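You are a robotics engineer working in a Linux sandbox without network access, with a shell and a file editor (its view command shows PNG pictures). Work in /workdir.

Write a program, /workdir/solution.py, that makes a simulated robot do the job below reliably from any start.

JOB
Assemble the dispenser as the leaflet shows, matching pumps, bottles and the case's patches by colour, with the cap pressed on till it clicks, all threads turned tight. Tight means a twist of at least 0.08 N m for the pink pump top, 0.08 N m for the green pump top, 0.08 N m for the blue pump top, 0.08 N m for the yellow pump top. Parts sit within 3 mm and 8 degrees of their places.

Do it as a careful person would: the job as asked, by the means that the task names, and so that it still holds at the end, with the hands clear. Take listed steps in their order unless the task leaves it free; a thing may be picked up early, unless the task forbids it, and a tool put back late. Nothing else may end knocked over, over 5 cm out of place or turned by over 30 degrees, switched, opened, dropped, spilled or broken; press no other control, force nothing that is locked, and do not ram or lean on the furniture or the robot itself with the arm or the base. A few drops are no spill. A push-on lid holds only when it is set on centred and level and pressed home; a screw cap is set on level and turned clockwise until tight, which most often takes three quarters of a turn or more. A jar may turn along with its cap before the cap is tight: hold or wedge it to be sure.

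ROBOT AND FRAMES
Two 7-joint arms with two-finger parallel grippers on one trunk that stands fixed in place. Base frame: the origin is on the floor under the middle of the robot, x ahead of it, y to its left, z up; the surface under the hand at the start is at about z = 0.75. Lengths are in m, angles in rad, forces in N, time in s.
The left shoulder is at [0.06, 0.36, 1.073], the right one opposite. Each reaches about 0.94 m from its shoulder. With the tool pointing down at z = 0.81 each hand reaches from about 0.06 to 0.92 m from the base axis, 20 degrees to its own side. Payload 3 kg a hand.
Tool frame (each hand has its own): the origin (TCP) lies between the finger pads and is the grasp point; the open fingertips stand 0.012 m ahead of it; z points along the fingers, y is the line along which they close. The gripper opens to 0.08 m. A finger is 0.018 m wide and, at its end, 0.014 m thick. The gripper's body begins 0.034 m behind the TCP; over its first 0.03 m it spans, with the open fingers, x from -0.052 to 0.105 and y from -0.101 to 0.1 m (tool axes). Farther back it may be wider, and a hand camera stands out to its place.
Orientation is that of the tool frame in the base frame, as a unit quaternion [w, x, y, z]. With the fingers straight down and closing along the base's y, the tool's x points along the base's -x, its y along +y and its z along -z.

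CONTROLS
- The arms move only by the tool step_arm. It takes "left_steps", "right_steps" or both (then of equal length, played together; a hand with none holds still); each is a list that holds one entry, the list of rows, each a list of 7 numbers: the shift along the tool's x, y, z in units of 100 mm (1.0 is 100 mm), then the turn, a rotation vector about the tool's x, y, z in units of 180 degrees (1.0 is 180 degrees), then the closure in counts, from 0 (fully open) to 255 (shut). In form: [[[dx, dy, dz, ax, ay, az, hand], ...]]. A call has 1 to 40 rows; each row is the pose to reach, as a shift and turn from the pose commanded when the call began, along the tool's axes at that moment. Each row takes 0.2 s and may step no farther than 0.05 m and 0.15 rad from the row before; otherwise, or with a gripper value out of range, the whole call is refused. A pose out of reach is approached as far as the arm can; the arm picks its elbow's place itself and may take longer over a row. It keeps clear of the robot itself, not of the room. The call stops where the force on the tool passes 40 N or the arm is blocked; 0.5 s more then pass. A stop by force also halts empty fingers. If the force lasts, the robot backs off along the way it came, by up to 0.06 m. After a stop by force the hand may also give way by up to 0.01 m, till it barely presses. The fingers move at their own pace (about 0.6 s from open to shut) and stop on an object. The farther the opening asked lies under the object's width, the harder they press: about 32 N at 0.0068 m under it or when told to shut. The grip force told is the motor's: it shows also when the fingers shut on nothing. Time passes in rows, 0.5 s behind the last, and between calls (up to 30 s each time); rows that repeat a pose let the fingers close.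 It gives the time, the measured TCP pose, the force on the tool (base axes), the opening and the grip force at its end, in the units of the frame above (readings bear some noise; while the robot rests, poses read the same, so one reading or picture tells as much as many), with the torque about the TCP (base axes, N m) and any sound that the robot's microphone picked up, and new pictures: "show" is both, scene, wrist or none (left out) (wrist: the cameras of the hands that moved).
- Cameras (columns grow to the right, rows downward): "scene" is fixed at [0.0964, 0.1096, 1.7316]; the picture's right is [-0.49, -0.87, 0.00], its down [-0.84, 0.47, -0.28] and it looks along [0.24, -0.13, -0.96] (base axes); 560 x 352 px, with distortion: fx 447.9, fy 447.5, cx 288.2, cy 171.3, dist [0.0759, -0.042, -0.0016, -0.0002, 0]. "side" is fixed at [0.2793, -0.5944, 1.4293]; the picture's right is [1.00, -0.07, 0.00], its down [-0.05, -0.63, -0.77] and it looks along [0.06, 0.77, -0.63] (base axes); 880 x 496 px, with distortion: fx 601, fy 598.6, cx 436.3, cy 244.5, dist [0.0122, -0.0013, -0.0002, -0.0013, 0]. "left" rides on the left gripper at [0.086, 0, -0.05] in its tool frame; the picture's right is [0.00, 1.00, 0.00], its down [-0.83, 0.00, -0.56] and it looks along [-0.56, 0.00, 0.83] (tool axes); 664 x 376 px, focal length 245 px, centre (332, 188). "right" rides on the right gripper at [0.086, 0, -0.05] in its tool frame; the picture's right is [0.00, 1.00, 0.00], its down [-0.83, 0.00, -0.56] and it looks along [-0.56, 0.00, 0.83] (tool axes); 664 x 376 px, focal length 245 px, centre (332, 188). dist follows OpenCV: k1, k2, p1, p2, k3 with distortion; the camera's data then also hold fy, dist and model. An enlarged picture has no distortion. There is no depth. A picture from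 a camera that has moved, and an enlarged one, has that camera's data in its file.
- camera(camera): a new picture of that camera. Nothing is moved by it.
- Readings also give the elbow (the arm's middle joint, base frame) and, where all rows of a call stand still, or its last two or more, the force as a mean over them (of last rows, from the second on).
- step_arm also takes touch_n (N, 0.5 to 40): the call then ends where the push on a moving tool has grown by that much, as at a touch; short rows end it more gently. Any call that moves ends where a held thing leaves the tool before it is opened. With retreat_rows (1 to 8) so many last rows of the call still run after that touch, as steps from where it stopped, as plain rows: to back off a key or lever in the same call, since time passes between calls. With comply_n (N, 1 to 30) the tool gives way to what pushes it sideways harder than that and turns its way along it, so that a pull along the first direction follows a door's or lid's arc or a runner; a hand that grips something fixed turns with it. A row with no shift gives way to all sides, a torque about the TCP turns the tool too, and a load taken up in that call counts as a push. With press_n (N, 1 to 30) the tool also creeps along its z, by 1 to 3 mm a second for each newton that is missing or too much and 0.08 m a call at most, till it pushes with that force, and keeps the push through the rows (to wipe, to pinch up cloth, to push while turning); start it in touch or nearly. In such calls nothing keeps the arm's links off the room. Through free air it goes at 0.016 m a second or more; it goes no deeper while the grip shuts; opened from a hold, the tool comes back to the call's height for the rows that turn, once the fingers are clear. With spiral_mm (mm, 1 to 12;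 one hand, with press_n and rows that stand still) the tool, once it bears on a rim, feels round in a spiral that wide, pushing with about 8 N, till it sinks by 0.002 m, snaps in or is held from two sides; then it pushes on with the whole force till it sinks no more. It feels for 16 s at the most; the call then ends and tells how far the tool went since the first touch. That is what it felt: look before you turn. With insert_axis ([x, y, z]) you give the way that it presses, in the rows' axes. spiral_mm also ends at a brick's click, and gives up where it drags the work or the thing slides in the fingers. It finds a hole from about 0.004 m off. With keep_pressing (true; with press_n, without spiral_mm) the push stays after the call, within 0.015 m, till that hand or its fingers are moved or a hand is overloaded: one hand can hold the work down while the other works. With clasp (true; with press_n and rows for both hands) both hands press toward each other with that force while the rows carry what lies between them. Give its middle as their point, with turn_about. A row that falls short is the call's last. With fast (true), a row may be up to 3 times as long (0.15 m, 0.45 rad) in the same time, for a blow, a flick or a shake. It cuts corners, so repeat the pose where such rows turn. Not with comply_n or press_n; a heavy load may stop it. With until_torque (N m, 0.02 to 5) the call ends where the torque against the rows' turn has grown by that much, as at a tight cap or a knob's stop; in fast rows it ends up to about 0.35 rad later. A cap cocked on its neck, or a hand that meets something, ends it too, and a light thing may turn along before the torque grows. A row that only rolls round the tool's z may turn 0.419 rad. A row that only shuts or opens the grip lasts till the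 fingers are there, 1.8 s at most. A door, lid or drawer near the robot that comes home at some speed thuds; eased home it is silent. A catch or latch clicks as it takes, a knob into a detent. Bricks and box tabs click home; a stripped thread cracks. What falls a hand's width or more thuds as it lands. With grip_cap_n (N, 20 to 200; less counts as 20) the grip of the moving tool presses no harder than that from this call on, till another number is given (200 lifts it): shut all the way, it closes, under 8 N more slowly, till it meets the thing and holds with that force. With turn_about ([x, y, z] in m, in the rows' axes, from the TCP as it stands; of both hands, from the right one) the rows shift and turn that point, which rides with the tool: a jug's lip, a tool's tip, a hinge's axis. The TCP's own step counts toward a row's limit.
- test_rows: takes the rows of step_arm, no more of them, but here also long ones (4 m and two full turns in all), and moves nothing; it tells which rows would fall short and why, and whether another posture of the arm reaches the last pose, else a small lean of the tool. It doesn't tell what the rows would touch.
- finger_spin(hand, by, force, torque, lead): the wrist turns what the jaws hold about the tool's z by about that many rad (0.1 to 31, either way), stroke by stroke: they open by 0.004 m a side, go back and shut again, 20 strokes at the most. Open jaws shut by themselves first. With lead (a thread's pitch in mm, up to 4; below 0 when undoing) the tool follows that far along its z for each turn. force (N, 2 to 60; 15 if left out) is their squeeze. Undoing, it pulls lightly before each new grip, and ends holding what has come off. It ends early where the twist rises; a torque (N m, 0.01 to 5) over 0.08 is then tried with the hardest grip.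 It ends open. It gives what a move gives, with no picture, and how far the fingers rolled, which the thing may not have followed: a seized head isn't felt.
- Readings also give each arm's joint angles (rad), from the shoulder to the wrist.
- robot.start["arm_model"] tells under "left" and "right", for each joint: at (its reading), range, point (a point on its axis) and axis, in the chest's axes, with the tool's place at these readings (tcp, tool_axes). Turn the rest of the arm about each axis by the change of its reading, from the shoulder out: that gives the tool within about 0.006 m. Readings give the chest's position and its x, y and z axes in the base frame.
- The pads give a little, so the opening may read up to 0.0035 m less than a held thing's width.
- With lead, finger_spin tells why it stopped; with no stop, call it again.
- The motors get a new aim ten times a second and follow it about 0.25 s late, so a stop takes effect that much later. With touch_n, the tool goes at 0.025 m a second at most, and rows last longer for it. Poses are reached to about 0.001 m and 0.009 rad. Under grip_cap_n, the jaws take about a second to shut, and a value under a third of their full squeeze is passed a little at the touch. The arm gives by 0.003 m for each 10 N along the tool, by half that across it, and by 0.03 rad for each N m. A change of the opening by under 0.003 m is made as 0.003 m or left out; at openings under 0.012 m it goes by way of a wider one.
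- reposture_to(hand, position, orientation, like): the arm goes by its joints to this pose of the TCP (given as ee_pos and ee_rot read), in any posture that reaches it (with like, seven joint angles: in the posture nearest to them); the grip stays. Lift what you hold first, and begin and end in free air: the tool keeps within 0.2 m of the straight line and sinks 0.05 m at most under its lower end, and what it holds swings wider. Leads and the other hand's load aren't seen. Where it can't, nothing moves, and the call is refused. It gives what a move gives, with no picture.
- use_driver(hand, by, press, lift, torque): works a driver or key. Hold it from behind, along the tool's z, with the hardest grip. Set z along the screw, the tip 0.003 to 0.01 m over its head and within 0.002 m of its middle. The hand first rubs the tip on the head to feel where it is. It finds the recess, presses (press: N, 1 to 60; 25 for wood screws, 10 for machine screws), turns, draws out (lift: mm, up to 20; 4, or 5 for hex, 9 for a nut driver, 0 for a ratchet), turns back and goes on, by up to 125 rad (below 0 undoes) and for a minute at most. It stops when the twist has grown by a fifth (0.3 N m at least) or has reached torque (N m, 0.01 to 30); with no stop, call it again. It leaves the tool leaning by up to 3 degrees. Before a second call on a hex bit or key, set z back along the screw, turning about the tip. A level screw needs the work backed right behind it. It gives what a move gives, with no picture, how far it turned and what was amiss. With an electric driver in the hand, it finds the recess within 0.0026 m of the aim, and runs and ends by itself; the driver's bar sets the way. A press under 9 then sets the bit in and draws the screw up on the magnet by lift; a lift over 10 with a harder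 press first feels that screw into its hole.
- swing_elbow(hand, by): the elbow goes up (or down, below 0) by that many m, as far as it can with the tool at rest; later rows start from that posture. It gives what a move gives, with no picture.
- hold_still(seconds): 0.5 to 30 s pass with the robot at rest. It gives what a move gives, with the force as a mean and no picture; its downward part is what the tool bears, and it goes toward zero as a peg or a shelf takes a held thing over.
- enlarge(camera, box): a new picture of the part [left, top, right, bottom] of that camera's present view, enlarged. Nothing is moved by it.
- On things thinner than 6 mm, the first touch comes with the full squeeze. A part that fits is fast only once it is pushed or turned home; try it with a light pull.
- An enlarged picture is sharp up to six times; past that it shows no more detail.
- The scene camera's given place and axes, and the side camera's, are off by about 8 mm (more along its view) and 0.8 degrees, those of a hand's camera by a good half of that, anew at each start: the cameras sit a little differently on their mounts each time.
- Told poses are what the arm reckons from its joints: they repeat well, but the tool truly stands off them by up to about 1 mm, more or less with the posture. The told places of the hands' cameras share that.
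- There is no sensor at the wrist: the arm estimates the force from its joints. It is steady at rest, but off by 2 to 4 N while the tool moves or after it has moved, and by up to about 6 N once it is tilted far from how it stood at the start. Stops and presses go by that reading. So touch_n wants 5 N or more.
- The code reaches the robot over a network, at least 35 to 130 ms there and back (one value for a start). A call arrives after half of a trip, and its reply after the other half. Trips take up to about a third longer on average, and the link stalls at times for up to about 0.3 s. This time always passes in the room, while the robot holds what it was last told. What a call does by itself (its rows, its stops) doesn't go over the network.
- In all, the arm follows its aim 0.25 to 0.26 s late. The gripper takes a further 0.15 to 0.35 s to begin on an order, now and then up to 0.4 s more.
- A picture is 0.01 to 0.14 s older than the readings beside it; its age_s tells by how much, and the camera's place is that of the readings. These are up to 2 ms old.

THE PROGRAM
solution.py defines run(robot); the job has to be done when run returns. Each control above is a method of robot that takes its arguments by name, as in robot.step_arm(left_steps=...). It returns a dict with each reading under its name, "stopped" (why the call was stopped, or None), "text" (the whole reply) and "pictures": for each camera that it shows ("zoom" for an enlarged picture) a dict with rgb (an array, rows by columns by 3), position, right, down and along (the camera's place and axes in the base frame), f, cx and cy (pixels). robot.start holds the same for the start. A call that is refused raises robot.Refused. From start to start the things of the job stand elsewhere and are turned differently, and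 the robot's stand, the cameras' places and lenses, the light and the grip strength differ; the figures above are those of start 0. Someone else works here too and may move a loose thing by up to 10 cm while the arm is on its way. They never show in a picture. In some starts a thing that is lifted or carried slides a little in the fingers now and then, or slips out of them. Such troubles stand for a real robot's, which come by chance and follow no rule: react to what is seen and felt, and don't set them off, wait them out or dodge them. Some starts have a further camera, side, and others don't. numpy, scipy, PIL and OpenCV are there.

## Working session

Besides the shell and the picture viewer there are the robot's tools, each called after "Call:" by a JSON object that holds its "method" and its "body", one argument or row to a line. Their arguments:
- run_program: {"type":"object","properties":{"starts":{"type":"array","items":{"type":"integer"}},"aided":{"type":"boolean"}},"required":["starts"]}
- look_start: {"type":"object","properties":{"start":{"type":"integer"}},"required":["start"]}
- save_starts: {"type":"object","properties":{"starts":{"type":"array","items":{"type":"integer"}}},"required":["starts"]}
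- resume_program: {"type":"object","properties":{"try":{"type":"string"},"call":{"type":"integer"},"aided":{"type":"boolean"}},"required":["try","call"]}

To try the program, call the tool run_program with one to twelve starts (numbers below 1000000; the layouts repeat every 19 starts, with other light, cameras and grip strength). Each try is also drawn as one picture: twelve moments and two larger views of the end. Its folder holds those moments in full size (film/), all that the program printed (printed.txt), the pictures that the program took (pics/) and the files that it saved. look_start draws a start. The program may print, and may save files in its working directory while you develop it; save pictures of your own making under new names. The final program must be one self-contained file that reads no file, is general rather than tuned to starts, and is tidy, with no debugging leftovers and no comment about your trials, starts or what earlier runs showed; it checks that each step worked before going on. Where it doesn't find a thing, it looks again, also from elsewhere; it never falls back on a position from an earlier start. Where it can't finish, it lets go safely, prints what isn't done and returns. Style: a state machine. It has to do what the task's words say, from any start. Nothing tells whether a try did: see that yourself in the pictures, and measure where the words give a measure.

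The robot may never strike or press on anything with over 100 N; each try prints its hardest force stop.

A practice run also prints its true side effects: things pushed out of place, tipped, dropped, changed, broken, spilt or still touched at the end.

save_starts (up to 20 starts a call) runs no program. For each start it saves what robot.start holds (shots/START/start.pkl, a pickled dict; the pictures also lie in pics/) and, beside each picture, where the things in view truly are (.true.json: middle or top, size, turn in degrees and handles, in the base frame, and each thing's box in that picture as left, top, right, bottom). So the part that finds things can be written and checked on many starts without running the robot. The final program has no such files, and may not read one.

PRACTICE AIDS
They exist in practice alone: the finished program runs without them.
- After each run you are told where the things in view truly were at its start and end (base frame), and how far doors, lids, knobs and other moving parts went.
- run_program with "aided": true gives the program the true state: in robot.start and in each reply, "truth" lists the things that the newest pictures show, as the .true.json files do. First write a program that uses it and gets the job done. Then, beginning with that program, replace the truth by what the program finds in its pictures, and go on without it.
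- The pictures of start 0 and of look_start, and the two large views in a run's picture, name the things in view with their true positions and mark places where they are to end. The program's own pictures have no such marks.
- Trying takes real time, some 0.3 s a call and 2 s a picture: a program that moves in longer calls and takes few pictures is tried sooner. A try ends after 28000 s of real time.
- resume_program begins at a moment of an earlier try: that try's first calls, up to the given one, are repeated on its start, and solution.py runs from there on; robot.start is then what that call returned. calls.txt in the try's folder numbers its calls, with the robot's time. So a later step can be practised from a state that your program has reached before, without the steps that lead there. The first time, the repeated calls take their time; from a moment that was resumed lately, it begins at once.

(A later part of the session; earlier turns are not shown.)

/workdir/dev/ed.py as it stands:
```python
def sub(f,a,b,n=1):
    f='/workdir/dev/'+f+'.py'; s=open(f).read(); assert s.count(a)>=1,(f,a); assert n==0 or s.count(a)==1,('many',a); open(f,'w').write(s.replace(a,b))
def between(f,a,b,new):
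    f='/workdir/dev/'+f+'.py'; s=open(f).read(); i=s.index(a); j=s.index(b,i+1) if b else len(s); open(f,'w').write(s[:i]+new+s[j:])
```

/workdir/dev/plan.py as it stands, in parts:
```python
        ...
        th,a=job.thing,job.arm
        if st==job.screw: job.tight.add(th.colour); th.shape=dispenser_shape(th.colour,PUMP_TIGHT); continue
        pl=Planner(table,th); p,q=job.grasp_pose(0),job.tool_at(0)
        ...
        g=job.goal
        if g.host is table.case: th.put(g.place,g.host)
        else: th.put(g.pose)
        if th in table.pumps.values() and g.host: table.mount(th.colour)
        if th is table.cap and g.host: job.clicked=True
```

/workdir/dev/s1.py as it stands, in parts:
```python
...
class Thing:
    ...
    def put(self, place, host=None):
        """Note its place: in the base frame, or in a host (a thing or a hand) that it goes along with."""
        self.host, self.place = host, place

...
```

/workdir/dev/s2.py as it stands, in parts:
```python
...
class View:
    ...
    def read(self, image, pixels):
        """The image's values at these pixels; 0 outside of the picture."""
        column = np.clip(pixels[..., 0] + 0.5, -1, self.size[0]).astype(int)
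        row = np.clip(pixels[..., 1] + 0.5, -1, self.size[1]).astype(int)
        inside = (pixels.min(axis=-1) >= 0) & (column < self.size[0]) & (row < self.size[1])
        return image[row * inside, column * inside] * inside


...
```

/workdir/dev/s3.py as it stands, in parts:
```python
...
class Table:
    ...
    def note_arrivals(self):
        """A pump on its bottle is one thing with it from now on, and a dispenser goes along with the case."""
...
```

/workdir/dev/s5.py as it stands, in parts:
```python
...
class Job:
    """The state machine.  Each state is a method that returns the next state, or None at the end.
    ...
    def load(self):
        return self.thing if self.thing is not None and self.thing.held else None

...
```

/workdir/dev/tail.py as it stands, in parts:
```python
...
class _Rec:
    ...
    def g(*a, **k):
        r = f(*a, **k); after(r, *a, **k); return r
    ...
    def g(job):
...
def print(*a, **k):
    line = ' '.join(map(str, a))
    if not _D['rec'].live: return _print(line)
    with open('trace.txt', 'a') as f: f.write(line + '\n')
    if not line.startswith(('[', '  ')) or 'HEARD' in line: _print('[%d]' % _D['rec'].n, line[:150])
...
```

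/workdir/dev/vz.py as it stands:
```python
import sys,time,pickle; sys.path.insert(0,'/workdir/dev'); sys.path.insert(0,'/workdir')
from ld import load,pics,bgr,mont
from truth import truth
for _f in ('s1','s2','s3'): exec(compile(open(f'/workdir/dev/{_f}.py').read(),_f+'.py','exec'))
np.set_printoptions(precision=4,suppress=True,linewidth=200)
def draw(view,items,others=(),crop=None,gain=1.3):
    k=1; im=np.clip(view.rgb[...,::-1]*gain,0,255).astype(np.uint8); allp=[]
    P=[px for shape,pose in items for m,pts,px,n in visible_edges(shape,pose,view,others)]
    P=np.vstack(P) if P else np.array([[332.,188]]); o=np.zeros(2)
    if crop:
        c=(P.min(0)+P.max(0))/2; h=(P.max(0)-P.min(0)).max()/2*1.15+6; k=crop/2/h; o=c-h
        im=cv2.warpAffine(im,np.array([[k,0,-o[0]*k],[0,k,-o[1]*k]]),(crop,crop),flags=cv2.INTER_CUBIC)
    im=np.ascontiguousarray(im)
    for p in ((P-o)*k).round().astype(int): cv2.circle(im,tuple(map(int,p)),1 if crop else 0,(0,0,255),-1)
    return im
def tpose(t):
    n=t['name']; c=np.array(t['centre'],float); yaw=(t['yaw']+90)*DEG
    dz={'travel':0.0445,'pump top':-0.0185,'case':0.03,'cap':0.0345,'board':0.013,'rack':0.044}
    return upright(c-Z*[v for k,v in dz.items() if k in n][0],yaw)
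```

```bash
cd /workdir; export OMP_NUM_THREADS=1 OPENBLAS_NUM_THREADS=1; cat > /tmp/e.py <<'EOF'
exec(open('/workdir/dev/ed.py').read())
sub('plan',"if st==job.screw: job.tight.add(th.colour)","if job.action==job.screw: table.tight.add(th.colour)")
between('plan',"        if g.host is table.case:","        if th is table.cap","        th.put(g.pose); table.note_arrivals()\n")
EOF
python3 /tmp/e.py; (FRESH=1 python3 dev/plan.py 2 > /tmp/p2.txt 2>&1 &) ; FRESH=1 python3 dev/plan.py 6 2>&1 | cut -c1-220; sleep 20; cut -c1-220 /tmp/p2.txt
```

```text
start 6 cpu 60 board 1.1, rack 1.6, case 0.5, yellow bottle 0.5, blue bottle 0.6, pink bottle 1.0, green bottle 1.9, yellow pump 0.9, blue pump 0.7, pink pump 0.7, green pump 0.7, cap 1.0
   move the green bottle                grasp [-6.  0. 66.] open 38 yaw 93 lean 41 -> yaw -85 lean 49 board cost 1.6 1.3 1.0 cpu 0.1
   move the yellow pump                 grasp [ 0.  0. 17.] open 36 yaw -186 lean 45 -> yaw -172 lean 45 yellow bottle cost 1.5 2.4 1.4 cpu 0.1
   move the yellow bottle to the case   grasp [ 0.  0. 92.] open 36 yaw -113 lean 0 -> yaw 34 lean 0 case cost 0.0 0.2 0.7 cpu 0.5
   move the blue pump                   grasp [ 0.  0. 16.] open 36 yaw -36 lean 15 -> yaw -24 lean 15 blue bottle cost 0.5 0.7 0.9 cpu 0.2
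   move the blue bottle to the case     grasp [ 0.  0. 92.] open 36 yaw -85 lean 0 -> yaw 64 lean 0 case cost 0.0 0.1 1.2 cpu 0.5
   move the pink pump                   grasp [ 0.  0. 17.] open 36 yaw -36 lean 30 -> yaw -23 lean 30 pink bottle cost 1.0 0.6 1.0 cpu 0.2
   move the pink bottle to the case     grasp [ 0.  0. 92.] open 36 yaw -174 lean 0 -> yaw -26 lean 0 case cost 0.0 0.3 0.5 cpu 0.5
   move the green pump                  grasp [ 0.  0. 17.] open 36 yaw -216 lean 45 -> yaw -204 lean 45 green bottle cost 1.5 2.5 1.4 cpu 0.1
   move the green bottle to the case    grasp [-4. -4. 92.] open 36 yaw -130 lean 0 -> yaw 19 lean 0 case cost 0.5 0.2 1.5 cpu 0.8
   move the cap to the case             grasp [ 0.  0. 54.] open 80 yaw 24 lean 0 -> yaw -26 lean 0 case cost 0.0 0.0 0.2 cpu 0.1
start 2 cpu 56 board ?, rack 1.4, case 0.5, yellow bottle 0.8, blue bottle 0.7, pink bottle 0.9, green bottle 1.3, yellow pump 1.5, blue pump 1.3, pink pump 1.3, green pump 2.3, cap 1.5
   move the blue bottle                 grasp [ 0.  0. 68.] open 40 yaw 28 lean 0 -> yaw -98 lean 0 board cost 0.0 0.0 0.4 cpu 0.1
   move the yellow pump                 grasp [ 0.  0. 14.] open 36 yaw 51 lean 0 -> yaw -53 lean 0 yellow bottle cost 0.0 0.6 0.7 cpu 0.9
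   move the yellow bottle to the case   grasp [ 0.  0. 92.] open 36 yaw 36 lean 0 -> yaw -18 lean 0 case cost 0.0 0.1 0.0 cpu 1.6
   move the blue pump                   grasp [ 0.  0. 14.] open 36 yaw 36 lean 0 -> yaw -67 lean 0 blue bottle cost 0.0 0.6 0.8 cpu 1.4
   move the blue bottle to the case     grasp [ 0.  0. 94.] open 36 yaw 7 lean 15 -> yaw -48 lean 15 case cost 0.5 0.1 0.6 cpu 1.6
   move the green bottle                grasp [-23.   0.  12.] open 0 yaw -173 lean 0 -> yaw -173 lean 0 [0.4699 0.3115 0.7608] cost 0.0 0.4 7.0 cpu 0.8
   move the green bottle                grasp [-3.  0. 25.] open 38 yaw -23 lean 0 -> yaw 45 lean 0 [0.4428 0.3846 0.7614] cost 3.0 1.5 3.4 cpu 0.3
   move the green bottle                grasp [-6.  0. 66.] open 38 yaw 45 lean 37 -> yaw -98 lean 53 board cost 1.8 0.9 1.1 cpu 0.1
   move the pink pump                   grasp [ 0.  0. 14.] open 36 yaw 21 lean 0 -> yaw -82 lean 0 pink bottle cost 0.0 0.5 0.8 cpu 0.3
   move the pink bottle to the case     grasp [-5.  1. 92.] open 36 yaw 67 lean 0 -> yaw 12 lean 0 case cost 0.5 0.1 0.1 cpu 0.5
   move the green pump                  grasp [ 0.  0. 14.] open 36 yaw 21 lean 0 -> yaw -82 lean 0 green bottle cost 0.0 0.5 0.8 cpu 0.3
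   move the green bottle to the case    grasp [-4. -4. 92.] open 36 yaw -53 lean 0 -> yaw -108 lean 0 case cost 0.5 0.1 1.7 cpu 0.8
   move the cap to the case             grasp [ 0.  0. 54.] open 80 yaw 8 lean 0 -> yaw 27 lean 0 case cost 0.0 0.6 0.1 cpu 0.1
```

Call:
{"method": "run_program", "body": {
  "starts": [21,23,25,37],
  "aided": true
}}

```text
start 21: the program ran to its end; ended at 725 s after 388 calls; force stops 0; side effects: none; picture: runs/015_start21/film.png
truly, at the start (base frame, m): dispenser case middle [0.436, 0.008, 0.78], turned -63.0 degrees; pink travel bottle middle [0.41, 0.154, 0.806], turned -98.0 degrees; green travel bottle middle [0.511, 0.255, 0.762], turned 176.0 degrees; blue travel bottle middle [0.372, 0.085, 0.806], turned -153.0 degrees; yellow travel bottle middle [0.417, 0.207, 0.806], turned -98.0 degrees; pink pump top middle [0.406, -0.152, 0.819], turned -84.0 degrees; green pump top middle [0.417, -0.26, 0.819], turned -84.0 degrees; blue pump top middle [0.401, -0.099, 0.819], turned -84.0 degrees; yellow pump top middle [0.412, -0.206, 0.819], turned -84.0 degrees; dispenser cap middle [0.313, 0.164, 0.796], turned 8.0 degrees; crumpled tissue middle [0.672, 0.319, 0.757], its own corners [[0.605, 0.332, 0.76], [0.658, 0.255, 0.758], [0.738, 0.299, 0.756], [0.703, 0.386, 0.755]], 74% lying open; hand soap pump middle [0.776, -0.186, 0.937], slid to -0.0 (shut 0.0, open 0.013); pump rack middle [0.409, -0.179, 0.794], turned -84.0 degrees; dispenser leaflet middle [0.6, 0.022, 0.883], turned -89.0 degrees; hand soap bottle collar middle [0.784, -0.193, 0.836], turned -132.0 degrees; hair tie middle [0.735, 0.415, 0.752]
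truly, at the end (base frame, m): dispenser case middle [0.434, 0.013, 0.78], turned -63.0 degrees; pink travel bottle middle [0.417, 0.019, 0.797], turned -153.0 degrees; green travel bottle middle [0.428, -0.004, 0.797], turned 27.0 degrees; blue travel bottle middle [0.451, 0.007, 0.797], turned 27.0 degrees; yellow travel bottle middle [0.44, 0.03, 0.797], turned -153.0 degrees; pink pump top middle [0.416, 0.019, 0.813], turned -64.0 degrees; green pump top middle [0.428, -0.005, 0.813], turned -60.0 degrees; blue pump top middle [0.451, 0.007, 0.813], turned -63.0 degrees; yellow pump top middle [0.439, 0.03, 0.813], turned -62.0 degrees; dispenser cap middle [0.434, 0.013, 0.835], turned 27.0 degrees; dispenser leaflet middle [0.6, 0.022, 0.883], turned -89.0 degrees; pump rack middle [0.409, -0.179, 0.794], turned -84.0 degrees; bottle board middle [0.374, 0.184, 0.763], turned -98.0 degrees; right desk drawer middle [0.44, -0.003, 0.649], slid to 0.0 (shut 0.0, open 0.35); pointed cap middle [0.776, -0.065, 0.841], turned -90.0 degrees; hand soap pump middle [0.776, -0.186, 0.937], slid to -0.0 (shut 0.0, open 0.013)
truly, parts that move: hand soap pump slides from 0 (shut) to 13 (open) mm: -0 at the start, -0 to -0 on the way, -0 at the end; right desk drawer slides from 0 (shut) to 350 (open) mm: 0 at the start, 0 to 0 on the way, 0 at the end; laptop lid turns from 0 (shut) to 135 (open) degrees: -0 at the start, -0 to -0 on the way, -0 at the end

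    settle miss [-0.   0.7 -0.4]
    feel False left [-0.   0.  -0.1] [1.2, 0.2, -0.4]
    load q 0.7 0.69 in hand [ 4.5 -0.5 91.8] [ 0.4269 -0.0063  0.8138] y27 t0.3 ERR [-1.2 -0.1  0.3] yaw 1 tilt 0
    measure case q 0.86 moved [-0.1  0.5  0. ] [0.4326 0.0119 0.75  ] y27 t0.0 ERR [-0.4  1.9  0. ] yaw -0 tilt 0
    settle miss [-0.  -0.1  0. ]
    feel True left [ 0.6 -0.   4.6] [0.6, 0.6, 1.1]
[358 t=684 r=1113] release: move the green bottle to the case
[360 t=687 r=1117] check: move the green bottle to the case
    measure green bottle q 0.83 moved [0.9 1.3 0.4] [ 0.4278 -0.0039  0.7524] y22 t1.1 ERR [-1.3  0.3 -0.1] yaw -5 tilt 0
[361 t=687 r=1118] decide: move the green bottle to the case
[362 t=687 r=1119] approach: move the cap to the case
    grasp [0.    0.    0.054] yaw 8 lean 0 w 0.058
    measure cap q 0.94 moved [ 0.4 -1.4 -0.8] [0.3133 0.1626 0.7612] y8 t0.4 ERR [ 0.   0.7 -0.3] yaw 0 tilt 0
    measure cap q 0.91 moved [ 0.1 -0.1  0.1] [0.3133 0.1624 0.7613] y8 t0.6 ERR [ 0.   0.6 -0.2] yaw 0 tilt 0
[368 t=697 r=1128] grip: move the cap to the case
    feel False left [-0.4 -0.2 -0.1] [0.9, -0.4, -0.1]
[371 t=702 r=1133] carry: move the cap to the case
    goal [0.4326 0.0119 0.8   ] yaw 27 lean 0 w 0.0577
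    load q 0.92 0.92 in hand [-0.6 -0.1 53.9] [0.3135 0.1627 0.7923] y8 t0.7 ERR [ 0.1  0.9 -0.2] yaw 0 tilt 0
[375 t=707 r=1143] insert: move the cap to the case
    load q 0.6 0.62 in hand [ 0.  -0.1 53.6] [0.432  0.0129 0.8704] y27 t1.6 ERR [-0.1  0.4 -0.1] yaw -0 tilt 1
    measure case q 0.70 moved [0.6 2.1 0. ] [0.4332 0.014  0.75  ] y29 t0.0 ERR [-0.8  2.   0. ] yaw 2 tilt 0
    settle miss [ 0.  -0.3 -0.5]
    feel False left [0.5 1.  0.7] [1.2, 0.8, 0.7]
    load q 0.72 0.69 in hand [-0.4 -0.1 54. ] [0.434  0.0146 0.814 ] y29 t1.5 ERR [ 0.1  0.3 -0.5] yaw -0 tilt 1
    measure case q 0.83 moved [ 0.9 -1.1  0. ] [0.434  0.0128 0.75  ] y27 t0.0 ERR [0.  0.8 0. ] yaw -0 tilt 0
    settle miss [ 0.  -0.3  0.1]
    feel True left [ 0.2 -0.4  4.2] [0.9, -1.4, 0.9]
[383 t=718 r=1160] press: move the cap to the case
      HEARD snap call 384
    feel True left [-0.1 -0.3 14.9] [0.5, 0.0, 0.7]
[384 t=720 r=1164] release: move the cap to the case
[386 t=723 r=1168] check: move the cap to the case
    measure cap q 0.80 moved [-0.1  0.2 -0.7] [0.4339 0.0131 0.7993] y27 t0.3 ERR [-0.2  0.  -1.2] yaw -0 tilt 0
[387 t=723 r=1169] decide: move the cap to the case
[387 t=723 r=1169] finish: move the cap to the case
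The dispenser is assembled.

start 23: the program ran to its end; ended at 748 s after 560 calls; force stops 0; side effects: none; picture: runs/015_start23/film.png
truly, at the start (base frame, m): dispenser case middle [0.415, -0.06, 0.78], turned -78.0 degrees; pink travel bottle middle [0.393, 0.115, 0.806], turned 49.0 degrees; green travel bottle middle [0.436, 0.221, 0.762], turned -150.0 degrees; blue travel bottle middle [0.376, 0.047, 0.806], turned -77.0 degrees; yellow travel bottle middle [0.352, 0.152, 0.806], turned -77.0 degrees; pink pump top middle [0.372, -0.21, 0.819], turned -82.0 degrees; green pump top middle [0.386, -0.317, 0.819], turned -82.0 degrees; blue pump top middle [0.365, -0.157, 0.819], turned -82.0 degrees; yellow pump top middle [0.379, -0.264, 0.819], turned -82.0 degrees; dispenser cap middle [0.259, 0.064, 0.796], turned 156.0 degrees; dispenser leaflet middle [0.565, -0.06, 0.883], turned -90.0 degrees; hand soap pump middle [0.726, -0.236, 0.937], slid to -0.0 (shut 0.0, open 0.013); hand soap bottle collar middle [0.734, -0.243, 0.836], turned -132.0 degrees; pump rack middle [0.376, -0.237, 0.794], turned -82.0 degrees; leather pouch middle [0.753, 0.048, 0.789]; crumpled tissue middle [0.622, 0.269, 0.757], its own corners [[0.555, 0.282, 0.76], [0.608, 0.205, 0.758], [0.688, 0.249, 0.756], [0.653, 0.336, 0.755]], 74% lying open
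truly, at the end (base frame, m): dispenser case middle [0.419, -0.057, 0.78], turned -75.0 degrees; pink travel bottle middle [0.342, 0.204, 0.806], turned 12.0 degrees; green travel bottle middle [0.364, 0.099, 0.806], turned 11.0 degrees; blue travel bottle middle [0.376, 0.046, 0.806], turned -78.0 degrees; yellow travel bottle middle [0.401, 0.164, 0.777], turned -75.0 degrees; pink pump top middle [0.372, -0.21, 0.819], turned -82.0 degrees; green pump top middle [0.386, -0.317, 0.819], turned -82.0 degrees; blue pump top middle [0.365, -0.157, 0.819], turned -82.0 degrees; yellow pump top middle [0.415, 0.168, 0.773], turned -76.0 degrees; dispenser cap middle [0.259, 0.064, 0.796], turned 156.0 degrees; bottle board middle [0.32, 0.117, 0.763], turned -78.0 degrees; dispenser leaflet middle [0.565, -0.06, 0.883], turned -90.0 degrees; crumpled tissue middle [0.622, 0.269, 0.757], its own corners [[0.555, 0.282, 0.76], [0.608, 0.205, 0.758], [0.688, 0.249, 0.756], [0.653, 0.336, 0.755]], 74% lying open
truly, parts that move: hand soap pump slides from 0 (shut) to 13 (open) mm: -0 at the start, -0 to -0 on the way, -0 at the end; sprayer button slides from 0 (shut) to 4 (open) mm: -0 at the start, -0 to -0 on the way, -0 at the end; right desk drawer slides from 0 (shut) to 350 (open) mm: 0 at the start, 0 to 0 on the way, 0 at the end; left desk drawer slides from 0 (shut) to 350 (open) mm: 0 at the start, 0 to 0 on the way, 0 at the end
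 -0.043   0.8134] y15 t0.5 ERR [ 2.  -2.8 -5.1] yaw -11 tilt 2
    measure case q 0.75 moved [-0.  -0.2  0. ] [ 0.4185 -0.0583  0.75  ] y15 t0.0 ERR [ 0.5 -1.3  0. ] yaw -0 tilt 0
    settle miss [-0.2 -0.3  0.4]
    feel True left [ 0.5 -0.2 56.8] [-0.5, 0.5, 1.2]
    feel True left [ 0.6 -0.6 56.7] [0.7, 1.7, 1.3]
    load q 0.63 0.65 in hand [ 4.8 -0.6 94.6] [ 0.4273 -0.0403  0.8143] y15 t0.4 ERR [ 3.  -2.2 -4.2] yaw -11 tilt 1
    measure case q 0.80 moved [0.2 0.1 0. ] [ 0.4186 -0.0581  0.75  ] y14 t0.0 ERR [ 0.6 -1.1  0. ] yaw -1 tilt 0
    settle miss [ 0.  -0.2 -0.3]
    feel True left [ 0.  -0.3 57.6] [-0.5, 0.1, 0.5]
    feel True left [ 0.2 -0.7 57.5] [0.0, 0.7, 0.0]
    load q 0.64 0.67 in hand [ 4.1 -0.6 94.5] [ 0.4286 -0.0436  0.8137] y15 t0.5 ERR [ 3.2 -1.7 -4.8] yaw -11 tilt 2
    measure case q 0.78 moved [0.  0.4 0. ] [ 0.4186 -0.0577  0.75  ] y15 t0.0 ERR [-0.4 -0.7  0. ] yaw 0 tilt 0
    settle miss [ 0.1 -0.3 -0.2]
    feel True left [ 0.5 -0.1 57.5] [-1.1, 1.7, 0.0]
    feel True left [ 0.2  0.2 57.4] [-1.2, 2.2, 1.0]
    load q 0.63 0.65 in hand [ 4.7 -0.5 94.5] [ 0.4287 -0.0413  0.8134] y14 t0.6 ERR [ 2.1 -2.5 -5.1] yaw -12 tilt 2
    measure case q 0.80 moved [-0.   0.1  0. ] [ 0.4186 -0.0576  0.75  ] y15 t0.0 ERR [-0.4 -0.6  0. ] yaw -0 tilt 0
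    settle miss [-0.2 -0.2  0.8]
    feel True left [-0.1 -0.4 56.9] [-0.2, 1.3, 0.1]
    feel True left [-0.1 -0.7 56.9] [-0.3, 2.9, 1.8]
Setback (move the yellow bottle to the case): the yellow bottle does not go into its place
[540 t=715 r=1418] recover: move the yellow bottle to the case
[541 t=718 r=1423] survey: move the yellow bottle to the case
Setback (move the yellow bottle to the case): the left arm fell short
[545 t=723 r=1433] recover: move the yellow bottle to the case
[546 t=724 r=1434] survey: move the yellow bottle to the case
Setback (move the yellow bottle to the case): the left arm fell short
[553 t=732 r=1451] give_up: move the yellow bottle to the case
[553 t=732 r=1451] put_back: move the yellow bottle to the case
    feel True left [ 0.9 -0.6 12. ] [-1.7, -0.3, 0.9]
    feel True left [ 0.9 -0.6 12. ] [-1.4, 0.9, 0.1]
[558 t=744 r=1473] recover: move the yellow bottle to the case
Not done: the yellow bottle is not in the case; the blue pump is not screwed tight; the blue bottle is not in the case; the pink pump is not screwed tight; the pink bottle is not in the case; the green pump is not screwed tight; the green bottle is not in the case; the cap is not pressed on.

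start 25: the program did not end by itself; ended at 12204 s after 12357 calls; force stops 0; side effects: none; picture: runs/015_start25/film.png
truly, at the start (base frame, m): dispenser case middle [0.73, 0.0, 0.78], turned -116.0 degrees; pink travel bottle middle [0.723, 0.153, 0.806], turned -85.0 degrees; green travel bottle middle [0.668, 0.356, 0.762], turned 149.0 degrees; blue travel bottle middle [0.728, 0.099, 0.806], turned -85.0 degrees; yellow travel bottle middle [0.719, 0.206, 0.806], turned -85.0 degrees; pink pump top middle [0.716, -0.162, 0.819], turned -96.0 degrees; green pump top middle [0.705, -0.27, 0.819], turned -96.0 degrees; blue pump top middle [0.721, -0.109, 0.819], turned -96.0 degrees; yellow pump top middle [0.71, -0.216, 0.819], turned -96.0 degrees; dispenser cap middle [0.66, 0.138, 0.796], turned 114.0 degrees; bottle board middle [0.681, 0.176, 0.763], turned -85.0 degrees; pump rack middle [0.713, -0.189, 0.794], turned -96.0 degrees
truly, at the end (base frame, m): dispenser case middle [0.73, 0.0, 0.78], turned -116.0 degrees; pink travel bottle middle [0.724, 0.017, 0.797], turned 63.0 degrees; green travel bottle middle [0.713, 0.259, 0.806], turned 94.0 degrees; blue travel bottle middle [0.737, -0.017, 0.797], turned 63.0 degrees; yellow travel bottle middle [0.748, 0.006, 0.797], turned 65.0 degrees; pink pump top middle [0.724, 0.017, 0.813], turned -119.0 degrees; green pump top middle [0.705, -0.27, 0.819], turned -96.0 degrees; blue pump top middle [0.736, -0.017, 0.813], turned -119.0 degrees; yellow pump top middle [0.747, 0.006, 0.813], turned -119.0 degrees; dispenser cap middle [0.659, 0.137, 0.796], turned 114.0 degrees
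truly, parts that move: right desk drawer slides from 0 (shut) to 350 (open) mm: 0 at the start, 0 to 0 on the way, 0 at the end; left desk drawer slides from 0 (shut) to 350 (open) mm: 0 at the start, 0 to 0 on the way, 0 at the end; hand soap pump slides from 0 (shut) to 13 (open) mm: -0 at the start, -0 to -0 on the way, -0 at the end
stretched; short by 0.133 m and 4.433 rad; another posture of the arm reaches the last pose)
    not reachable row 4, 7 (row 4: the arm is stretched; short by 0.133 m and 4.433 rad; another posture of the arm reaches the last pose)
    not reachable row 4, 5, 6, 7, 8, 9, 10, 11, 12 (row 4: joint 7 at its end (1 is at the shoulder); short by 0.023 m and 0.995 rad; another posture of the arm reaches the last pose)
    not reachable row 4, 7, 8, 9, 10, 11, 12 (row 4: the arm is stretched; short by 0.133 m and 4.433 rad; another posture of the arm reaches the last pose)
    not reachable row 4 (row 4: the arm is stretched; short by 0.134 m and 4.485 rad; another posture of the arm reaches the last pose)
    not reachable row 4, 7 (row 4: the arm is stretched; short by 0.134 m and 4.485 rad; another posture of the arm reaches the last pose)
    not reachable row 4, 7, 8, 9, 10, 11, 12 (row 4: the arm is stretched; short by 0.134 m and 4.485 rad; another posture of the arm reaches the last pose)
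[12343 t=12186 r=27976] change_arms: move the green pump
[12345 t=12192 r=27979] decide: move the green pump
[12345 t=12192 r=27980] change_arms: move the green pump
[12347 t=12198 r=27983] decide: move the green pump
    not reachable row 4, 5, 6, 7, 8, 9 (row 4: joint 7 at its end (1 is at the shoulder); short by 0.023 m and 0.977 rad; another posture of the arm reaches the last pose)
    not reachable row 4 (row 4: the arm is stretched; short by 0.133 m and 4.468 rad; another posture of the arm reaches the last pose)
    not reachable row 4, 7 (row 4: the arm is stretched; short by 0.133 m and 4.468 rad; another posture of the arm reaches the last pose)
    not reachable row 4, 5, 6, 7, 8, 9, 10, 11, 12 (row 4: joint 7 at its end (1 is at the shoulder); short by 0.023 m and 0.977 rad; another posture of the arm reaches the last pose)
    not reachable row 4, 7, 8, 9, 10, 11, 12 (row 4: the arm is stretched; short by 0.133 m and 4.468 rad; another posture of the arm reaches the last pose)
    not reachable row 4 (row 4: the arm is stretched; short by 0.134 m and 4.503 rad; another posture of the arm reaches the last pose)
    not reachable row 4, 7 (row 4: the arm is stretched; short by 0.134 m and 4.503 rad; another posture of the arm reaches the last pose)
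    not reachable row 4, 7, 8, 9, 10, 11, 12 (row 4: the arm is stretched; short by 0.134 m and 4.503 rad; another posture of the arm reaches the last pose)
[12355 t=12198 r=27997] change_arms: move the green pump

start 37: the program ran to its end; ended at 816 s after 475 calls; force stops 0; side effects: none; picture: runs/015_start37/film.png
truly, at the start (base frame, m): dispenser case middle [0.528, 0.118, 0.78], turned -93.0 degrees; pink travel bottle middle [0.523, 0.264, 0.806], turned -91.0 degrees; green travel bottle middle [0.526, 0.372, 0.806], turned -91.0 degrees; blue travel bottle middle [0.479, 0.125, 0.762], turned -15.0 degrees; yellow travel bottle middle [0.525, 0.318, 0.806], turned -91.0 degrees; pink pump top middle [0.507, -0.068, 0.819], turned -101.0 degrees; green pump top middle [0.487, -0.174, 0.819], turned -101.0 degrees; blue pump top middle [0.517, -0.015, 0.819], turned -101.0 degrees; yellow pump top middle [0.497, -0.121, 0.819], turned -101.0 degrees; dispenser cap middle [0.422, 0.219, 0.796], turned -124.0 degrees; hand soap pump middle [0.876, -0.086, 0.937], slid to -0.0 (shut 0.0, open 0.013); hand soap bottle collar middle [0.884, -0.093, 0.836], turned -132.0 degrees; bottle board middle [0.484, 0.292, 0.763], turned -91.0 degrees; pump rack middle [0.502, -0.095, 0.794], turned -101.0 degrees; hand soap bottle middle [0.884, -0.093, 0.828], turned -132.0 degrees; dispenser leaflet middle [0.701, 0.098, 0.883], turned -93.0 degrees
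truly, at the end (base frame, m): dispenser case middle [0.5, 0.12, 0.78], turned -94.0 degrees; pink travel bottle middle [0.488, 0.134, 0.797], turned -94.0 degrees; green travel bottle middle [0.486, 0.108, 0.797], turned -94.0 degrees; blue travel bottle middle [0.512, 0.106, 0.797], turned 176.0 degrees; yellow travel bottle middle [0.514, 0.132, 0.797], turned -94.0 degrees; pink pump top middle [0.488, 0.134, 0.813], turned -92.0 degrees; green pump top middle [0.485, 0.108, 0.813], turned -93.0 degrees; blue pump top middle [0.511, 0.106, 0.813], turned -95.0 degrees; yellow pump top middle [0.513, 0.132, 0.813], turned -92.0 degrees; dispenser cap middle [0.5, 0.12, 0.835], turned -94.0 degrees; dispenser leaflet middle [0.701, 0.098, 0.883], turned -93.0 degrees; bottle board middle [0.484, 0.292, 0.763], turned -92.0 degrees; pump rack middle [0.502, -0.094, 0.794], turned -100.0 degrees; right desk drawer middle [0.54, 0.097, 0.649], slid to 0.0 (shut 0.0, open 0.35); hand soap pump middle [0.876, -0.086, 0.937], slid to -0.0 (shut 0.0, open 0.013)
truly, parts that move: hand soap pump slides from 0 (shut) to 13 (open) mm: -0 at the start, -0 to -0 on the way, -0 at the end; right desk drawer slides from 0 (shut) to 350 (open) mm: 0 at the start, 0 to 0 on the way, 0 at the end
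 3
    measure case q 0.66 moved [-1.   0.6  0. ] [0.5054 0.1209 0.75  ] y-4 t0.0 ERR [-0.6  0.9  0. ] yaw 0 tilt 0
    settle miss [ 0.2 -0.  -0.4]
    feel True left [ 0.2  0.1 14.2] [0.6, -1.0, 1.6]
    feel True left [ 1.   0.3 14.4] [-1.4, -1.3, 0.5]
Setback (move the cap to the case): the cap does not go into its place
[437 t=766 r=1250] recover: move the cap to the case
[438 t=770 r=1255] survey: move the cap to the case
     board [0.4837 0.2912 0.75  ] y-2 t0.0 ERR [-0.3 -0.8  0. ] yaw 0 tilt 0
     rack [ 0.502  -0.0951  0.75  ] y-10 t0.0 ERR [ 0.  -1.1  0. ] yaw -0 tilt 0
     case [0.4998 0.1214 0.75  ] y-4 t0.0 ERR [-0.2  1.4  0. ] yaw 0 tilt 0
     yellow bottle [0.5133 0.1333 0.752 ] y-4 t0.0 ERR [-0.7  0.3 -0.5] yaw 0 tilt 0
     blue bottle [0.5116 0.1079 0.752 ] y-4 t0.0 ERR [-0.4  1.9 -0.5] yaw 0 tilt 0
     pink bottle [0.4879 0.1349 0.752 ] y-4 t0.0 ERR [-0.1  0.9 -0.5] yaw 0 tilt 0
     green bottle [0.4863 0.1095 0.752 ] y-4 t0.0 ERR [ 0.3  1.5 -0.5] yaw 0 tilt 0
     cap [0.463  0.5197 1.1059] y5 t9.7 ERR [ 0.1 -4.5 -1.1] yaw -1 tilt 7
[456 t=788 r=1300] decide: move the cap to the case
[457 t=788 r=1303] carry: move the cap to the case
    goal [0.4998 0.1214 0.8   ] yaw -4 lean 3 w 0.0576
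    load q 0.71 0.92 in hand [-0.3  1.4 54.3] [0.4628 0.5248 1.1261] y6 t7.0 ERR [ 0.2 -1.1 -0.7] yaw -0 tilt 7
[461 t=798 r=1315] insert: move the cap to the case
    load q 0.69 0.69 in hand [-0.3  1.5 54.3] [0.4998 0.123  0.8698] y86 t0.5 ERR [-0.5  1.  -0.7] yaw 0 tilt 0
    measure case q 0.67 moved [-0.8 -0.3  0. ] [0.499  0.1211 0.75  ] y-4 t0.0 ERR [-1.   1.1  0. ] yaw 0 tilt 0
    settle miss [ 0.2 -0.2  0.9]
    feel False left [ 0.3 -0.2 -0.5] [0.0, -0.6, 0.9]
    load q 0.66 0.65 in hand [-0.   1.5 54.3] [0.4994 0.1209 0.8136] y86 t0.1 ERR [-0.6  1.9  0.1] yaw 0 tilt 1
    measure case q 1.08 moved [0.8 0.3 0. ] [0.4998 0.1213 0.75  ] y-4 t0.0 ERR [-0.2  1.3  0. ] yaw -0 tilt 0
    settle miss [-0.2  0.5 -0. ]
    feel True left [-0.  -0.4  5.1] [-3.9, -0.8, 2.8]
[470 t=808 r=1332] press: move the cap to the case
      HEARD snap call 471
    feel True left [ 1.  -0.7 14.8] [-1.8, -1.6, 3.5]
[471 t=811 r=1336] release: move the cap to the case
[473 t=814 r=1339] check: move the cap to the case
    measure cap q 0.72 moved [-0.6 -0.6 -0.3] [0.4992 0.1207 0.7997] y85 t0.3 ERR [-0.9  0.9 -0.8] yaw -1 tilt 0
[474 t=814 r=1340] decide: move the cap to the case
[474 t=814 r=1340] finish: move the cap to the case
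The dispenser is assembled.
```

```bash
cd /workdir; ls -la runs/015_start2[135] runs/015_start37 | grep -vE "^d|total"
```

```text
runs/015_start21:
-rw-r--r--  1 agent agent    7897 Jan  1  1970 calls.txt
-rw-r--r--  1 agent agent 1547196 Jan  1  1970 film.png
-rw-r--r--  1 agent agent   25899 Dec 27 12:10 printed.txt
-rw-r--r--  1 agent agent   89644 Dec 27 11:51 solution.py

runs/015_start23:
-rw-r--r--  1 agent agent   11418 Jan  1  1970 calls.txt
-rw-r--r--  1 agent agent 1505303 Jan  1  1970 film.png
-rw-r--r--  1 agent agent   37382 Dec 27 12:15 printed.txt
-rw-r--r--  1 agent agent   89644 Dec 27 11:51 solution.py

runs/015_start25:
-rw-r--r--  1 agent agent  294823 Jan  1  1970 calls.txt
-rw-r--r--  1 agent agent 1519064 Jan  1  1970 film.png
-rw-r--r--  1 agent agent 1454054 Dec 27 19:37 printed.txt
-rw-r--r--  1 agent agent   89644 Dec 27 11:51 solution.py

runs/015_start37:
-rw-r--r--  1 agent agent    9707 Jan  1  1970 calls.txt
-rw-r--r--  1 agent agent 1353368 Jan  1  1970 film.png
-rw-r--r--  1 agent agent   33298 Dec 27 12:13 printed.txt
-rw-r--r--  1 agent agent   89644 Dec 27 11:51 solution.py
```

```bash
cd /workdir
grep -v "not reachable" runs/015_start23/printed.txt | cut -c1-150 | grep -nE "^\[|Setback" | cut -c1-110 | awk -F'] ' '{printf "%s] %s | ", $1, substr($2,1,34)} NR%3==0{print ""}' | head -50
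```

```text
1:[0 t=0 r=0] prepare: look over the table | 2:[2 t=4 r=4] survey: look over the table | 18:[24 t=26 r=180] decide: look over the table | 
19:[25 t=26 r=197] approach: move the pink bottle | 23:[30 t=62 r=206] grip: move the pink bottle | 25:[33 t=67 r=211] carry: move the pink bottle | 
28:[37 t=73 r=223] insert: move the pink bottle | 53:[63 t=99 r=273] release: move the pink bottle | 54:[65 t=102 r=276] check: move the pink bottle | 
56:[66 t=102 r=277] decide: move the pink bottle | 57:[67 t=102 r=278] approach: move the green bottle | 61:[73 t=111 r=287] grip: move the green bottle | 
63:[76 t=116 r=291] carry: move the green bottle | 66:[80 t=121 r=302] insert: move the green bottle | 70:[83 t=125 r=308] release: move the green bottle | 
71:[85 t=128 r=311] check: move the green bottle | 73:[86 t=128 r=312] decide: move the green bottle | 74:[87 t=128 r=314] approach: move the green bottle | 
78:[93 t=139 r=325] drag: move the green bottle | 89:[99 t=148 r=339] decide: move the green bottle | 90:[100 t=148 r=340] approach: move the green bottle | 
94:[106 t=155 r=346] grip: move the green bottle | 96:[109 t=159 r=350] carry: move the green bottle | 99:[113 t=164 r=361] insert: move the green bottle | 
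103:[118 t=170 r=370] release: move the green bottle | 104:[120 t=173 r=373] check: move the green bottle | 106:[121 t=173 r=374] decide: move the green bottle | 
107:[122 t=173 r=376] approach: move the green bottle | 111:[127 t=178 r=382] grip: move the green bottle | 113:[130 t=183 r=386] carry: move the green bottle | 
116:[134 t=192 r=405] insert: move the green bottle | 120:[138 t=197 r=413] release: move the green bottle | 121:[140 t=200 r=417] check: move the green bottle | 
123:[141 t=200 r=418] decide: move the green bottle | 124:[142 t=200 r=419] approach: move the green bottle | 128:[147 t=206 r=425] grip: move the green bottle | 
130:[150 t=210 r=429] carry: move the green bottle | 133:[154 t=216 r=440] insert: move the green bottle | 143:[161 t=224 r=455] release: move the green bottle | 
144:[163 t=227 r=458] check: move the green bottle | 146:[164 t=227 r=459] decide: move the green bottle | 147:[165 t=227 r=461] approach: move the yellow pump | 
151:[170 t=234 r=469] grip: move the yellow pump | 153:[173 t=239 r=474] carry: move the yellow pump | 156:[178 t=249 r=492] insert: move the yellow pump | 
165:[184 t=257 r=510] release: move the yellow pump | 166:[186 t=261 r=513] check: move the yellow pump | 168:[187 t=261 r=514] decide: move the yellow pump | 
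169:[187 t=261 r=514] approach: screw the yellow pump ti | 173:[193 t=271 r=525] screw: screw the yellow pump tight | 176:[197 t=316 r=595] decide: screw the yellow pump tigh | 
177:[198 t=316 r=596] approach: move the yellow bottle t | 181:[203 t=323 r=604] grip: move the yellow bottle to th | 183:[206 t=327 r=609] carry: move the yellow bottle to t | 
186:[210 t=333 r=619] insert: move the yellow bottle to  | 231:Setback (move the yellow bottle to the case): the yellow bottle does not go into its place]  | 232:[259 t=385 r=720] recover: move the yellow bottle to | 
233:[260 t=389 r=726] survey: move the yellow bottle to  | 245:[278 t=405 r=775] decide: move the yellow bottle to  | 246:[279 t=405 r=787] carry: move the yellow bottle to t | 
249:[283 t=422 r=801] insert: move the yellow bottle to  | 294:Setback (move the yellow bottle to the case): the yellow bottle does not go into its place]  | 295:[333 t=475 r=920] recover: move the yellow bottle to | 
296:[334 t=479 r=927] survey: move the yellow bottle to  | 308:[346 t=489 r=960] decide: move the yellow bottle to  | 309:[347 t=489 r=967] carry: move the yellow bottle to t | 
312:[351 t=501 r=980] insert: move the yellow bottle to  | 357:Setback (move the yellow bottle to the case): the yellow bottle does not go into its place]  | 358:[405 t=557 r=1088] recover: move the yellow bottle to | 
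359:[406 t=560 r=1094] survey: move the yellow bottle to  | 371:[418 t=573 r=1131] decide: move the yellow bottle to  | 372:[419 t=573 r=1139] carry: move the yellow bottle to t | 
375:[423 t=586 r=1151] insert: move the yellow bottle to  | 420:Setback (move the yellow bottle to the case): the yellow bottle does not go into its place]  | 421:[475 t=639 r=1253] recover: move the yellow bottle to | 
422:[476 t=642 r=1261] survey: move the yellow bottle to  | 434:[488 t=653 r=1298] decide: move the yellow bottle to  | 435:[489 t=653 r=1308] carry: move the yellow bottle to t | 
438:[493 t=666 r=1320] insert: move the yellow bottle to  | 483:Setback (move the yellow bottle to the case): the yellow bottle does not go into its place]  | 484:[540 t=715 r=1418] recover: move the yellow bottle to | 
485:[541 t=718 r=1423] survey: move the yellow bottle to  | 486:Setback (move the yellow bottle to the case): the left arm fell short]  | 487:[545 t=723 r=1433] recover: move the yellow bottle to | 
488:[546 t=724 r=1434] survey: move the yellow bottle to  | 489:Setback (move the yellow bottle to the case): the left arm fell short]  | 490:[553 t=732 r=1451] give_up: move the yellow bottle to | 
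491:[553 t=732 r=1451] put_back: move the yellow bottle t | 494:[558 t=744 r=1473] recover: move the yellow bottle to | 
```

```bash
cd /workdir; for s in 21 23 37 25; do echo == $s; head -700 runs/015_start$s/printed.txt | grep "not reachable" | sed -E 's/.*\(row ([0-9]+): ([^;]*);[^;)]*(;([^)]*))?.*/\1 \2 \4/' | sort | uniq -c | sort -rn | head -8; done; python3 - <<'EOF'
import pickle
s=pickle.load(open('/workdir/shots/0/start.pkl','rb'))
m=s['arm_model']; print(m.keys()); print(m['left'])
print([k for k in s.keys()])
EOF
```

```text
== 21
      1 4 joint 2, 7 at its end (1 is at the shoulder)  another posture of the arm reaches the last pose
== 23
== 37
      6 6 joint 2, 7 at its end (1 is at the shoulder)  another posture of the arm reaches the last pose
      2 3 joint 7 at its end (1 is at the shoulder)  another posture of the arm reaches the last pose
      1 7 joint 2, 7 at its end (1 is at the shoulder)  another posture of the arm reaches the last pose
      1 4 joint 7 at its end (1 is at the shoulder)  another posture of the arm reaches the last pose
      1 4 joint 2, 7 at its end (1 is at the shoulder)  another posture of the arm reaches the last pose
      1 3 joint 2, 7 at its end (1 is at the shoulder)  another posture of the arm reaches the last pose
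== 25
    198 4 the arm is stretched  another posture of the arm reaches the last pose
     66 4 joint 7 at its end (1 is at the shoulder)  another posture of the arm reaches the last pose
     11 3 the arm is stretched  another posture of the arm reaches the last pose
      8 1 the arm is stretched  another posture of the arm reaches the last pose
      4 3 joint 7 at its end (1 is at the shoulder)  another posture of the arm reaches the last pose
      1 6 joint 7 at its end (1 is at the shoulder)  another posture of the arm reaches the last pose
dict_keys(['left', 'right'])
{'at': [0.01972, -0.22794, 0.00244, 2.46318, 0.0007, 0.90635, 0.02182], 'range': [[-2.86234, 2.86234], [-1.72788, 1.72788], [-2.86234, 2.86234], [0.10472, 3.03687], [-2.86234, 2.86234], [-0.57596, 3.12414], [-3.64774, 2.07694]], 'point': [[0.06, 0.36, 0.0], [0.06, 0.36, 0.0], [-0.0114, 0.3614, 0.3078], [0.069, 0.3596, 0.3265], [0.4221, 0.3519, 0.1546], [0.4221, 0.3519, 0.1546], [0.51, 0.3499, 0.0476]], 'axis': [[0.0, 0.0, -1.0], [0.0198, 0.9998, 0.0], [0.2259, -0.0045, -0.9741], [0.0222, 0.9998, 0.0006], [-0.7871, 0.0171, 0.6166], [0.0218, 0.9998, 0.0001], [0.0001, -0.0001, 1.0]], 'slides': [False, False, False, False, False, False, False], 'tcp': [0.51, 0.35, -0.0524], 'tool_axes': [[-1.0, 0.0001, 0.0001], [0.0001, 1.0, 0.0001], [-0.0001, 0.0001, -1.0]]}
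['stopped', 'text', 'time_s', 'left_ee_pos', 'left_ee_rot', 'left_wrist_force', 'left_ft_torque', 'left_grip_width', 'left_gripper_force', 'left_joint angles', 'left_elbow', 'right_ee_pos', 'right_ee_rot', 'right_wrist_force', 'right_ft_torque', 'right_grip_width', 'right_gripper_force', 'right_joint angles', 'right_elbow', 'chest position', 'chest axes', 'pictures', 'arm_model']
```

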